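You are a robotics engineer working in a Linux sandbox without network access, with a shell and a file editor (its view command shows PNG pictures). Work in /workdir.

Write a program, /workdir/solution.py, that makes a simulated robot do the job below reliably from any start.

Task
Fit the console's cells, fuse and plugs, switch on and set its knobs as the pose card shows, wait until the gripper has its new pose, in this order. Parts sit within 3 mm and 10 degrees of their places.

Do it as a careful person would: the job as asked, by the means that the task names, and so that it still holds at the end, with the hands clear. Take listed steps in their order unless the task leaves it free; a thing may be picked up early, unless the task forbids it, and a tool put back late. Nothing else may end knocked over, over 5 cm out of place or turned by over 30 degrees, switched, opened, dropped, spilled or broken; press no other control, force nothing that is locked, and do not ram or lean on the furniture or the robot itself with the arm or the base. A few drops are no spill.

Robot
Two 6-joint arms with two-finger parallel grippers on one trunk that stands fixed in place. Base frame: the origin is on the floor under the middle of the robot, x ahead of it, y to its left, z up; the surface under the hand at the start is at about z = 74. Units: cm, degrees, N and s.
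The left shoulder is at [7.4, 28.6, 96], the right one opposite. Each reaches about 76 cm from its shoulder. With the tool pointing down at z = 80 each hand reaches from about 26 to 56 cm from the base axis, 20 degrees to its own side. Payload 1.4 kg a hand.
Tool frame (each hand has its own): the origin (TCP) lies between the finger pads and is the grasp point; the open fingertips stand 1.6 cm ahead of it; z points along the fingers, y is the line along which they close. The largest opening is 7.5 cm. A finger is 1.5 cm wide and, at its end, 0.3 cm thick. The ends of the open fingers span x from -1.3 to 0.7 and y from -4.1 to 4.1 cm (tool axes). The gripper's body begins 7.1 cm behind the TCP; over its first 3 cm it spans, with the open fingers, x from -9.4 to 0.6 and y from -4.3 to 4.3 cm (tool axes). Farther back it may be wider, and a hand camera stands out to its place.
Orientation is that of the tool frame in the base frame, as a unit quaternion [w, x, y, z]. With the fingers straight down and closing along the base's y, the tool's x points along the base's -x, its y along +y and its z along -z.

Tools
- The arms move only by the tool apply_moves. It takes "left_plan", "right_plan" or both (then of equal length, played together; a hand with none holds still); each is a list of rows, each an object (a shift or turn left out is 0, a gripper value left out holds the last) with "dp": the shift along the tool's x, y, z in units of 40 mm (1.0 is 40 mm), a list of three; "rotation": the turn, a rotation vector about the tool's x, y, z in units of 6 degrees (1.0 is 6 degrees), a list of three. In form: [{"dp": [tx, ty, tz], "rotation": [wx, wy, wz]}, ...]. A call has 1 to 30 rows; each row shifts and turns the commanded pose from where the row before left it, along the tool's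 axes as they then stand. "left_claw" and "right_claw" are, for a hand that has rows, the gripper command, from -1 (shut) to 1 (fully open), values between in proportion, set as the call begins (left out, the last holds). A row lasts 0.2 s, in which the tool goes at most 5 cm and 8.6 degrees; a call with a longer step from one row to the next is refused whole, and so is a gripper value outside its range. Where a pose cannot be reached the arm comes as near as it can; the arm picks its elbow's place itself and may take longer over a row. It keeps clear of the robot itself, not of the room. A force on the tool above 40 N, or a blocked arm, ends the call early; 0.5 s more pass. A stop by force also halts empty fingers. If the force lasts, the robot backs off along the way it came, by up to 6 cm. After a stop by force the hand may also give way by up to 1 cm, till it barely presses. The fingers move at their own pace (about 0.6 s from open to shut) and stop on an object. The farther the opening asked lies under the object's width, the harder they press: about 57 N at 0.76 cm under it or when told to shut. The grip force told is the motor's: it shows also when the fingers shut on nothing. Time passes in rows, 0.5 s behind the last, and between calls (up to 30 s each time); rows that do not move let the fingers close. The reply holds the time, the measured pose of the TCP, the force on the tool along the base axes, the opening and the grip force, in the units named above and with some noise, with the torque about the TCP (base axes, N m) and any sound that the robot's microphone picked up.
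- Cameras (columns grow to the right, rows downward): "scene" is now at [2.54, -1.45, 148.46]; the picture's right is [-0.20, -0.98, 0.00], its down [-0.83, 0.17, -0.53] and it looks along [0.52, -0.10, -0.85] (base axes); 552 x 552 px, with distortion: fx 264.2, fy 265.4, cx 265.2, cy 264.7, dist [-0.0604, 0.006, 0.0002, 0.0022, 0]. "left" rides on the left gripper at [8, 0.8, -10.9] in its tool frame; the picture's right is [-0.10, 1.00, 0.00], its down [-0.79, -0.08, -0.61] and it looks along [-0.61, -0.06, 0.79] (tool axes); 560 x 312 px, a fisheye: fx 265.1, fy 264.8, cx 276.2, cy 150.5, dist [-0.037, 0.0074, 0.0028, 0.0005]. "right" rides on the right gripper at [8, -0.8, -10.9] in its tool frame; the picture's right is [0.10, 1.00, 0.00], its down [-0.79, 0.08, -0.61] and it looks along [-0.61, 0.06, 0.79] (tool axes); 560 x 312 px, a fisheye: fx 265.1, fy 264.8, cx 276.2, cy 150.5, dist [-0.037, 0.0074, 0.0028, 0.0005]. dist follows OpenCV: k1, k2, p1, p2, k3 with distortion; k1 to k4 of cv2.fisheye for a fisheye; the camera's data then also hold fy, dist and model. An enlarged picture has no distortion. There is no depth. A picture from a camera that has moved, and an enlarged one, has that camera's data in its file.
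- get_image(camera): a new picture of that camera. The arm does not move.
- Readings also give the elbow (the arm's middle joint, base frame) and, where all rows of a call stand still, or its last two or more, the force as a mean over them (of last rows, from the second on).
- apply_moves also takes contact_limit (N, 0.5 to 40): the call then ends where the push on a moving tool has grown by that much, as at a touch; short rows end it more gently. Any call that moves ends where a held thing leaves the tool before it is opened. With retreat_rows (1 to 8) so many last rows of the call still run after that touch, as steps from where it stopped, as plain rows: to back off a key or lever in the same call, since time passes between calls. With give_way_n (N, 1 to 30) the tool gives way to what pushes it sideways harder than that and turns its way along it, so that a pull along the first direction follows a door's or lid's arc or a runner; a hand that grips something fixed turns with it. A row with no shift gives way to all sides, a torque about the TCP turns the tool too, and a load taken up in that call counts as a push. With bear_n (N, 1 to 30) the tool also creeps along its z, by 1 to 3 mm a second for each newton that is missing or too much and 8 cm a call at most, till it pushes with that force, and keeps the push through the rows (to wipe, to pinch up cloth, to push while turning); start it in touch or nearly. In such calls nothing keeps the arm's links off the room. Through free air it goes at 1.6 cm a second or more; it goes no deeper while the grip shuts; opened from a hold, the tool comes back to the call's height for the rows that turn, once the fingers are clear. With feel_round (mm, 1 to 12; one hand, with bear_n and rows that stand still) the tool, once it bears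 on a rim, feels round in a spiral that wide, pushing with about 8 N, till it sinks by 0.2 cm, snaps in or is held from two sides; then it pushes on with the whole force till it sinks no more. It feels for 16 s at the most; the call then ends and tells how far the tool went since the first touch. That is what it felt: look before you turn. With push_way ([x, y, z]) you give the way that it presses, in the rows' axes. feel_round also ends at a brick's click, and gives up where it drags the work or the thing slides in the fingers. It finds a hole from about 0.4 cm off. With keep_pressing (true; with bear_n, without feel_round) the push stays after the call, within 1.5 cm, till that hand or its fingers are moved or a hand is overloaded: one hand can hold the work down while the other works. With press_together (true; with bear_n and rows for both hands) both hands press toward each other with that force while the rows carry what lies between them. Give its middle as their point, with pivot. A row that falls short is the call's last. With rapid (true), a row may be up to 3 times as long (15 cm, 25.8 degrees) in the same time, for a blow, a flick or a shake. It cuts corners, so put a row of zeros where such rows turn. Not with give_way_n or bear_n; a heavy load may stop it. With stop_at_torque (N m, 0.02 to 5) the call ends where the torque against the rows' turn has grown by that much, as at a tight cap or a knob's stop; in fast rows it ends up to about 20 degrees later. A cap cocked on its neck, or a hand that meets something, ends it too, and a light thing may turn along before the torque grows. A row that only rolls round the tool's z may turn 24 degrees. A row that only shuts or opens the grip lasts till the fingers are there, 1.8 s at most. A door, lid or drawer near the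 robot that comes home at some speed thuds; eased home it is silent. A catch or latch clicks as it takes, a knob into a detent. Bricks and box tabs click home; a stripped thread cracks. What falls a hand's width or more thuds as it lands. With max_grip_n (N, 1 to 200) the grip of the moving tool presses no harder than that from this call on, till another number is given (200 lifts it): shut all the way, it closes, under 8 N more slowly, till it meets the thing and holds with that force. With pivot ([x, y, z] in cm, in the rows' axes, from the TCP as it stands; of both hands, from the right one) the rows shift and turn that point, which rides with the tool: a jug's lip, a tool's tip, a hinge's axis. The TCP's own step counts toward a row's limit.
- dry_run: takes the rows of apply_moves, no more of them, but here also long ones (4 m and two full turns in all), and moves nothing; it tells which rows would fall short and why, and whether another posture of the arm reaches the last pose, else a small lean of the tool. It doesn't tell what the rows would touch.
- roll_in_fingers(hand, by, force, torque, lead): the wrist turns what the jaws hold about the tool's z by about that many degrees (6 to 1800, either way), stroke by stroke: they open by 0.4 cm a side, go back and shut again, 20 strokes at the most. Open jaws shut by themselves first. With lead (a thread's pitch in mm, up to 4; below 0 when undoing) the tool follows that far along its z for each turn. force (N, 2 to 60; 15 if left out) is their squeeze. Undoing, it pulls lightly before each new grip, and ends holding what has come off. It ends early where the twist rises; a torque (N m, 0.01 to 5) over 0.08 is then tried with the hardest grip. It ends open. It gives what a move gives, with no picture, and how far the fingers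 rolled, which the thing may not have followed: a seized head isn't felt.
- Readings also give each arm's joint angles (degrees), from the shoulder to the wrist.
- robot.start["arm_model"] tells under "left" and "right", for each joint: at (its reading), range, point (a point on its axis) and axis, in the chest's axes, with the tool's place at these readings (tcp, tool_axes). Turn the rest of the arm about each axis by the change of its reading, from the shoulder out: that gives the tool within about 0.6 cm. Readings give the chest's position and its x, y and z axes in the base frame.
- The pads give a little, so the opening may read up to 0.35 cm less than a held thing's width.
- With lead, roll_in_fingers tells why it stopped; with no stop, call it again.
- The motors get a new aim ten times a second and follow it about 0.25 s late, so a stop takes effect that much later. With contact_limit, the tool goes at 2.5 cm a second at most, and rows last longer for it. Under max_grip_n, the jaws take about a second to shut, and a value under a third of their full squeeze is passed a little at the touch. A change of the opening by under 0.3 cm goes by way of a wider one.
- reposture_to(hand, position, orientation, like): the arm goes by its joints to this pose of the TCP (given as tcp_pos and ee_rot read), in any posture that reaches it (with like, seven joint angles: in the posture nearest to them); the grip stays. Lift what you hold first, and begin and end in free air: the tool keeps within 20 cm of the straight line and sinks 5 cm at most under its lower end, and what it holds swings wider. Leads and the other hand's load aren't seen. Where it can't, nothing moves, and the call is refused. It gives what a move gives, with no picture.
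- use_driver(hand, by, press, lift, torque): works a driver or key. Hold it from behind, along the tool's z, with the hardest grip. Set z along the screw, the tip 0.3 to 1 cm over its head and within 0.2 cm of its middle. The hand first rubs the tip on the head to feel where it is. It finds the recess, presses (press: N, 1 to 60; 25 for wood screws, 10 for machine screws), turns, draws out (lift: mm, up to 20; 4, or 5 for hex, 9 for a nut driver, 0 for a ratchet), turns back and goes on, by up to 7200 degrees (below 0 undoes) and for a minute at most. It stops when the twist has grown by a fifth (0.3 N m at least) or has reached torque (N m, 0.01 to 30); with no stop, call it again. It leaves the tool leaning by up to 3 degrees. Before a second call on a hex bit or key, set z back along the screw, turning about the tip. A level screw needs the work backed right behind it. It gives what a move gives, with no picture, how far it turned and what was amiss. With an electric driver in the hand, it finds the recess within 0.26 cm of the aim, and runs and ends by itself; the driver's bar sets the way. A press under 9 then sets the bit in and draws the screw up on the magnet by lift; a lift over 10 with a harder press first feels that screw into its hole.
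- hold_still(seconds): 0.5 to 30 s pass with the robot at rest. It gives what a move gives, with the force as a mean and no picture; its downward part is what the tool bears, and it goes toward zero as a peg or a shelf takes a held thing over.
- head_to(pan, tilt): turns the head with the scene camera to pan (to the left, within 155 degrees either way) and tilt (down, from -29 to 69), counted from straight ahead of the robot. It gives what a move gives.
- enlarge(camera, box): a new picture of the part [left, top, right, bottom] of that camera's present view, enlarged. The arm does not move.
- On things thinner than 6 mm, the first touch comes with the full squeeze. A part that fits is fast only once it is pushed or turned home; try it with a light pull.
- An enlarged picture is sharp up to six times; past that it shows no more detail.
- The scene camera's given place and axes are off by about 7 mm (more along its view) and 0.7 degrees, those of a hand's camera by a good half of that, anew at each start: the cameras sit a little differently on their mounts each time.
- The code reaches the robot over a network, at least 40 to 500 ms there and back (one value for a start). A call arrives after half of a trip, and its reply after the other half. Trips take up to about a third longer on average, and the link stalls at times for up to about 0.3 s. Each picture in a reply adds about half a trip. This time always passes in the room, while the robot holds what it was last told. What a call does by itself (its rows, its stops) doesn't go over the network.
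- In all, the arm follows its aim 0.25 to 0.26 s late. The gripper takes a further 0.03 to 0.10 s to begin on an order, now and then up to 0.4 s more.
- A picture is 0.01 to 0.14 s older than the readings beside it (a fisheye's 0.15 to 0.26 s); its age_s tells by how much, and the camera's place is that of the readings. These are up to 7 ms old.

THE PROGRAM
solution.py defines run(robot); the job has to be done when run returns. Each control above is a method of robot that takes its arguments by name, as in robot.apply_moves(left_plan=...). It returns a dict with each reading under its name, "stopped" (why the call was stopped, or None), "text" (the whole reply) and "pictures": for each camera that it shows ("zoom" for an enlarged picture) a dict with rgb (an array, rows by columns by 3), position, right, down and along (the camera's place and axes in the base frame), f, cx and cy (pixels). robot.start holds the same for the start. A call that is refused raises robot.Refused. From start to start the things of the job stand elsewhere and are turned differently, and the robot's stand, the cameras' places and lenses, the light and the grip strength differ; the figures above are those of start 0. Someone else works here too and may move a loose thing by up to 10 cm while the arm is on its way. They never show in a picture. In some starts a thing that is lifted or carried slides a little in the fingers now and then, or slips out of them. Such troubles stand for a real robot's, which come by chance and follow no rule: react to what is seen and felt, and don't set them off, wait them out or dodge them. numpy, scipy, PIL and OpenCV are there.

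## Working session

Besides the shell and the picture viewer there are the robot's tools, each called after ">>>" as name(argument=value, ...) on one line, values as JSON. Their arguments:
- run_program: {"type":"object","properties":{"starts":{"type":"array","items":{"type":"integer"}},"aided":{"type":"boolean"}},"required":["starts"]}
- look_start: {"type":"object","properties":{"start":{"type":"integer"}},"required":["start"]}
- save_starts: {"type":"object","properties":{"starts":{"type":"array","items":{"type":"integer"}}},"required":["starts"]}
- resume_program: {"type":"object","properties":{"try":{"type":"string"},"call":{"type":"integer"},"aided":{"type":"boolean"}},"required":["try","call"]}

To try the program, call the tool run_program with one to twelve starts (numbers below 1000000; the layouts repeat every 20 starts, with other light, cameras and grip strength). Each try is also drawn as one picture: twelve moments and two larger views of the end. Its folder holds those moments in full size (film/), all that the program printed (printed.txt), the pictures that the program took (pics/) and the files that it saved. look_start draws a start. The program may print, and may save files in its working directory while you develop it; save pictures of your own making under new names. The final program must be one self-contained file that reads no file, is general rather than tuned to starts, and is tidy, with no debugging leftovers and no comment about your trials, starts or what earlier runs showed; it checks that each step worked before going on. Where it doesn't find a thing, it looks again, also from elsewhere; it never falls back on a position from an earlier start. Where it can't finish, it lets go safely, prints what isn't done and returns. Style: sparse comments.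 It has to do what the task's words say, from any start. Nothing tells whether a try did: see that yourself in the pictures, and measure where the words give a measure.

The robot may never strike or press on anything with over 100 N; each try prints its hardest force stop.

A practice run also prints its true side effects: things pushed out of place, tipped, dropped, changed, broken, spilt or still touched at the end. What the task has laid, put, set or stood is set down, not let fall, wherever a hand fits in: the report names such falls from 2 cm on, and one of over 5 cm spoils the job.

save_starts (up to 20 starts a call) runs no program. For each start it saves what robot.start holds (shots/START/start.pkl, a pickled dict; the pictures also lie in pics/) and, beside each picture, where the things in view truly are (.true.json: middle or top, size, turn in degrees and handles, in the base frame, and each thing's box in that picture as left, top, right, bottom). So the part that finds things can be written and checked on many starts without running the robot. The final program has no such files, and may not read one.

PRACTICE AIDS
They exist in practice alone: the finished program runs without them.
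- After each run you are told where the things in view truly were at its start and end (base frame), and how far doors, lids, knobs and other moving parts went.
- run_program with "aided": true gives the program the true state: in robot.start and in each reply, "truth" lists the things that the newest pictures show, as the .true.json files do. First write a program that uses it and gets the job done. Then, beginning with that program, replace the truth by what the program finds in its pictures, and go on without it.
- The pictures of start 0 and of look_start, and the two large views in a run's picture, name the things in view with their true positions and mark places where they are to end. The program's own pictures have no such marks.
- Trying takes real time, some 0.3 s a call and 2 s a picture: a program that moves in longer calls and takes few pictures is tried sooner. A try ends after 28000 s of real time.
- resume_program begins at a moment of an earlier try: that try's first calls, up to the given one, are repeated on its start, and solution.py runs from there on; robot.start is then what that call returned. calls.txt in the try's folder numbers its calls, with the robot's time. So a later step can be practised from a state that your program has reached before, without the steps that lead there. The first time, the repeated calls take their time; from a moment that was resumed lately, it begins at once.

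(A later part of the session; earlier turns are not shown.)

View /workdir/pics/m.png

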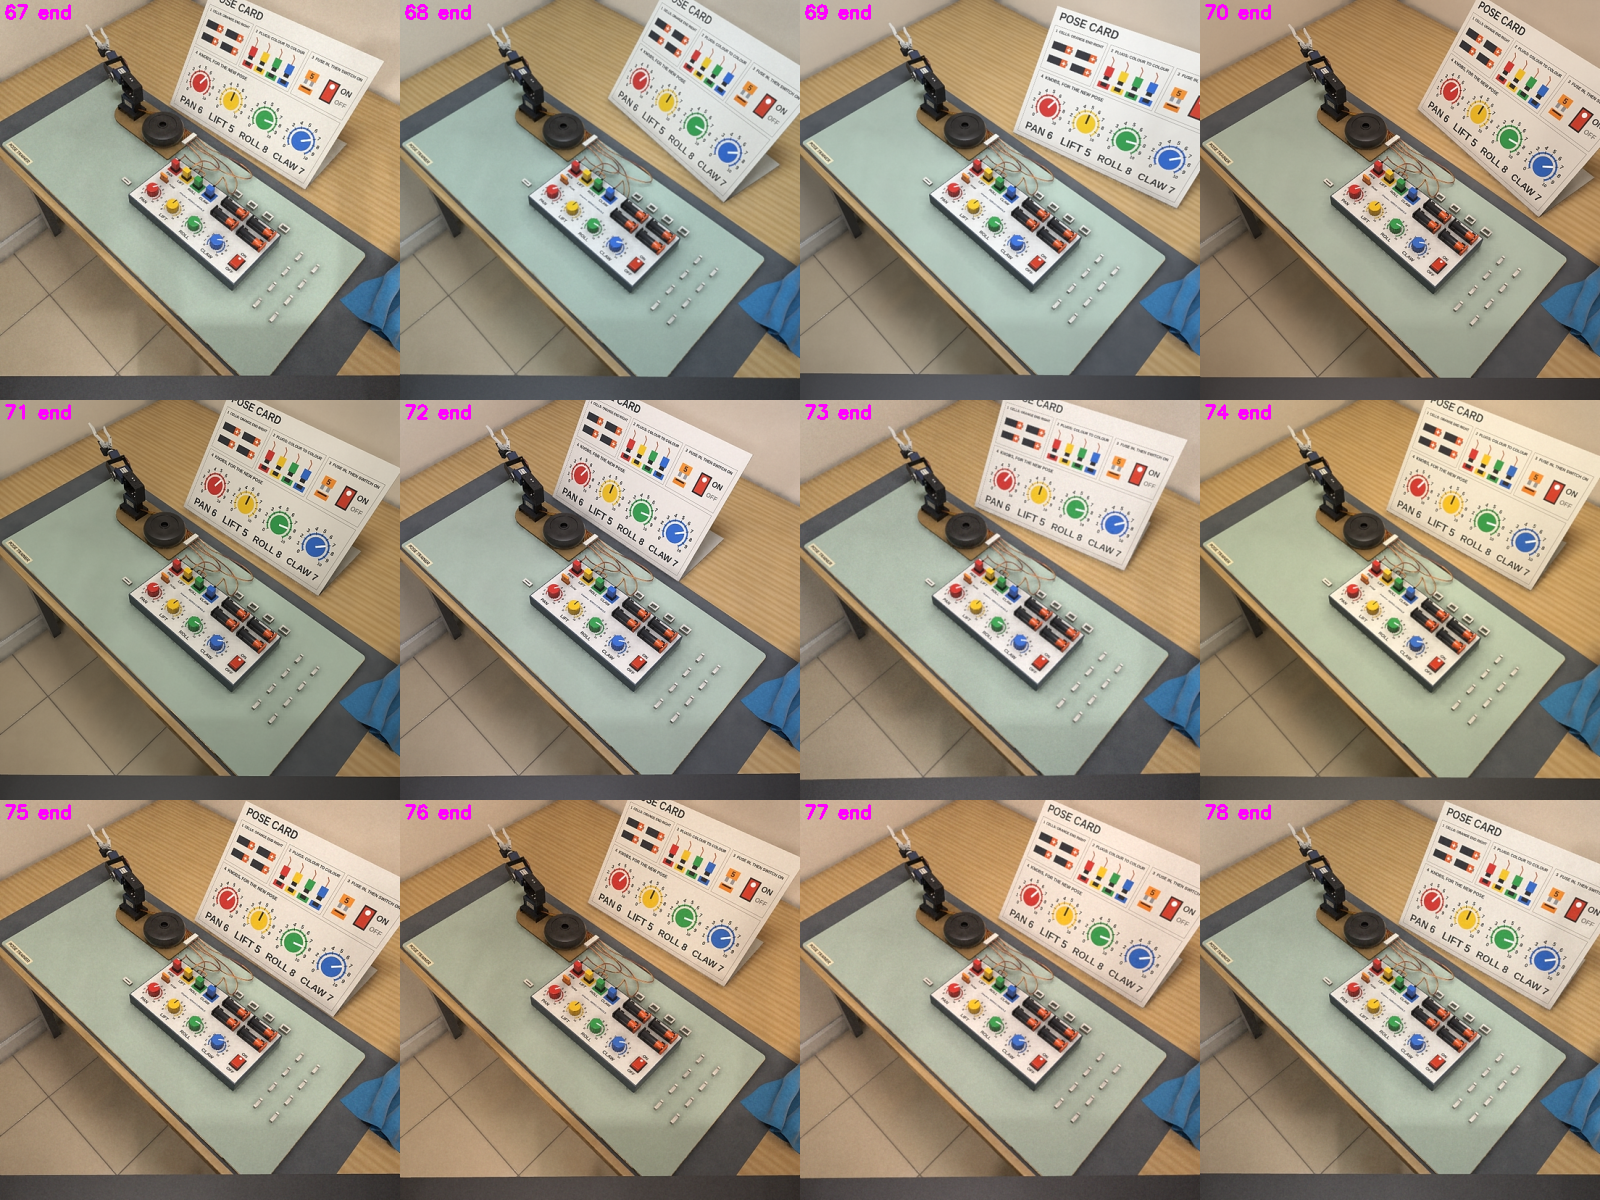

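View /workdir/runs/032_start72/film.png

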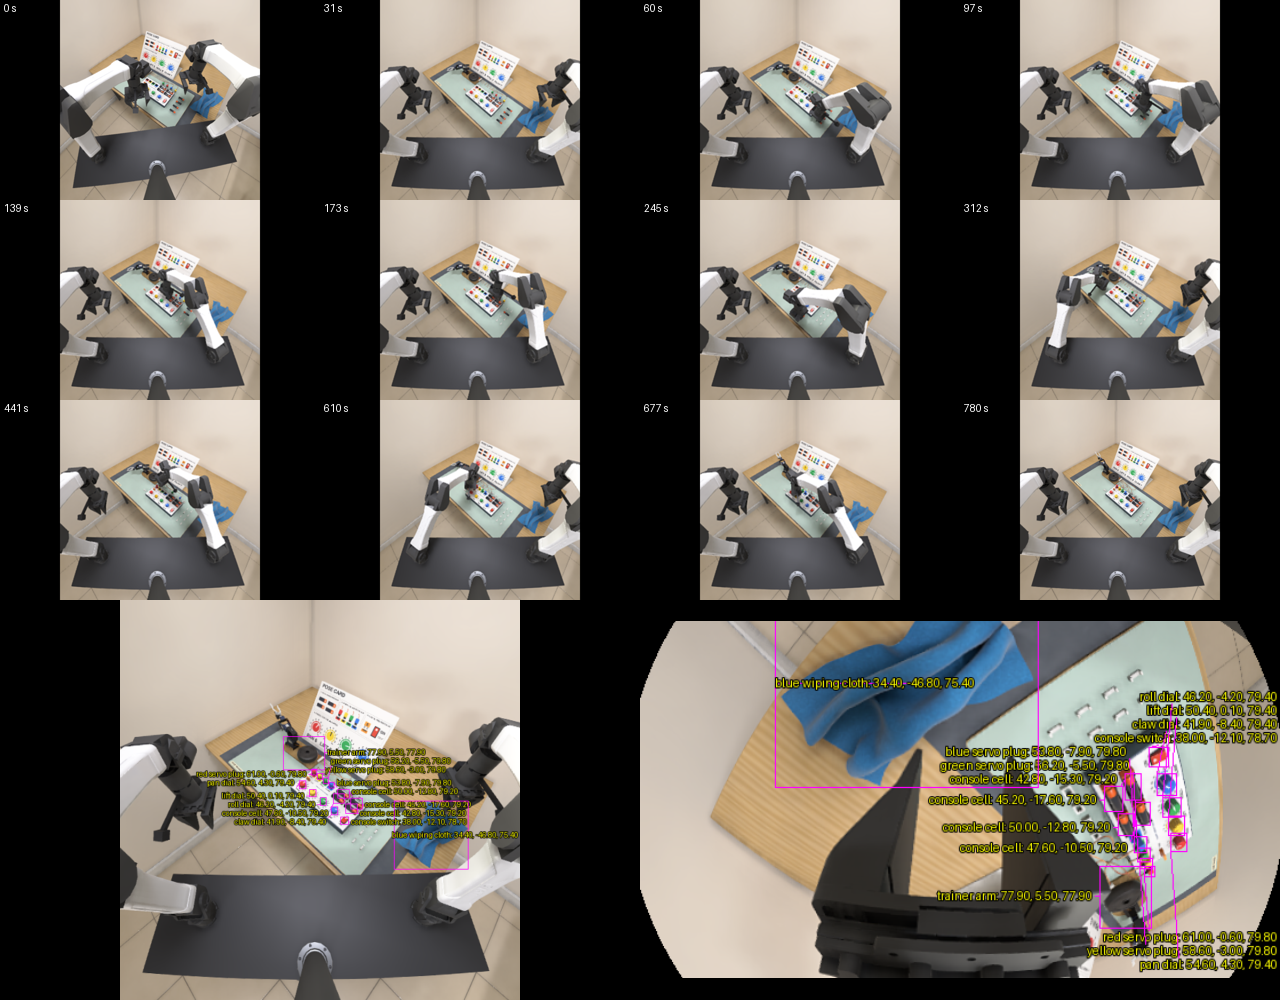

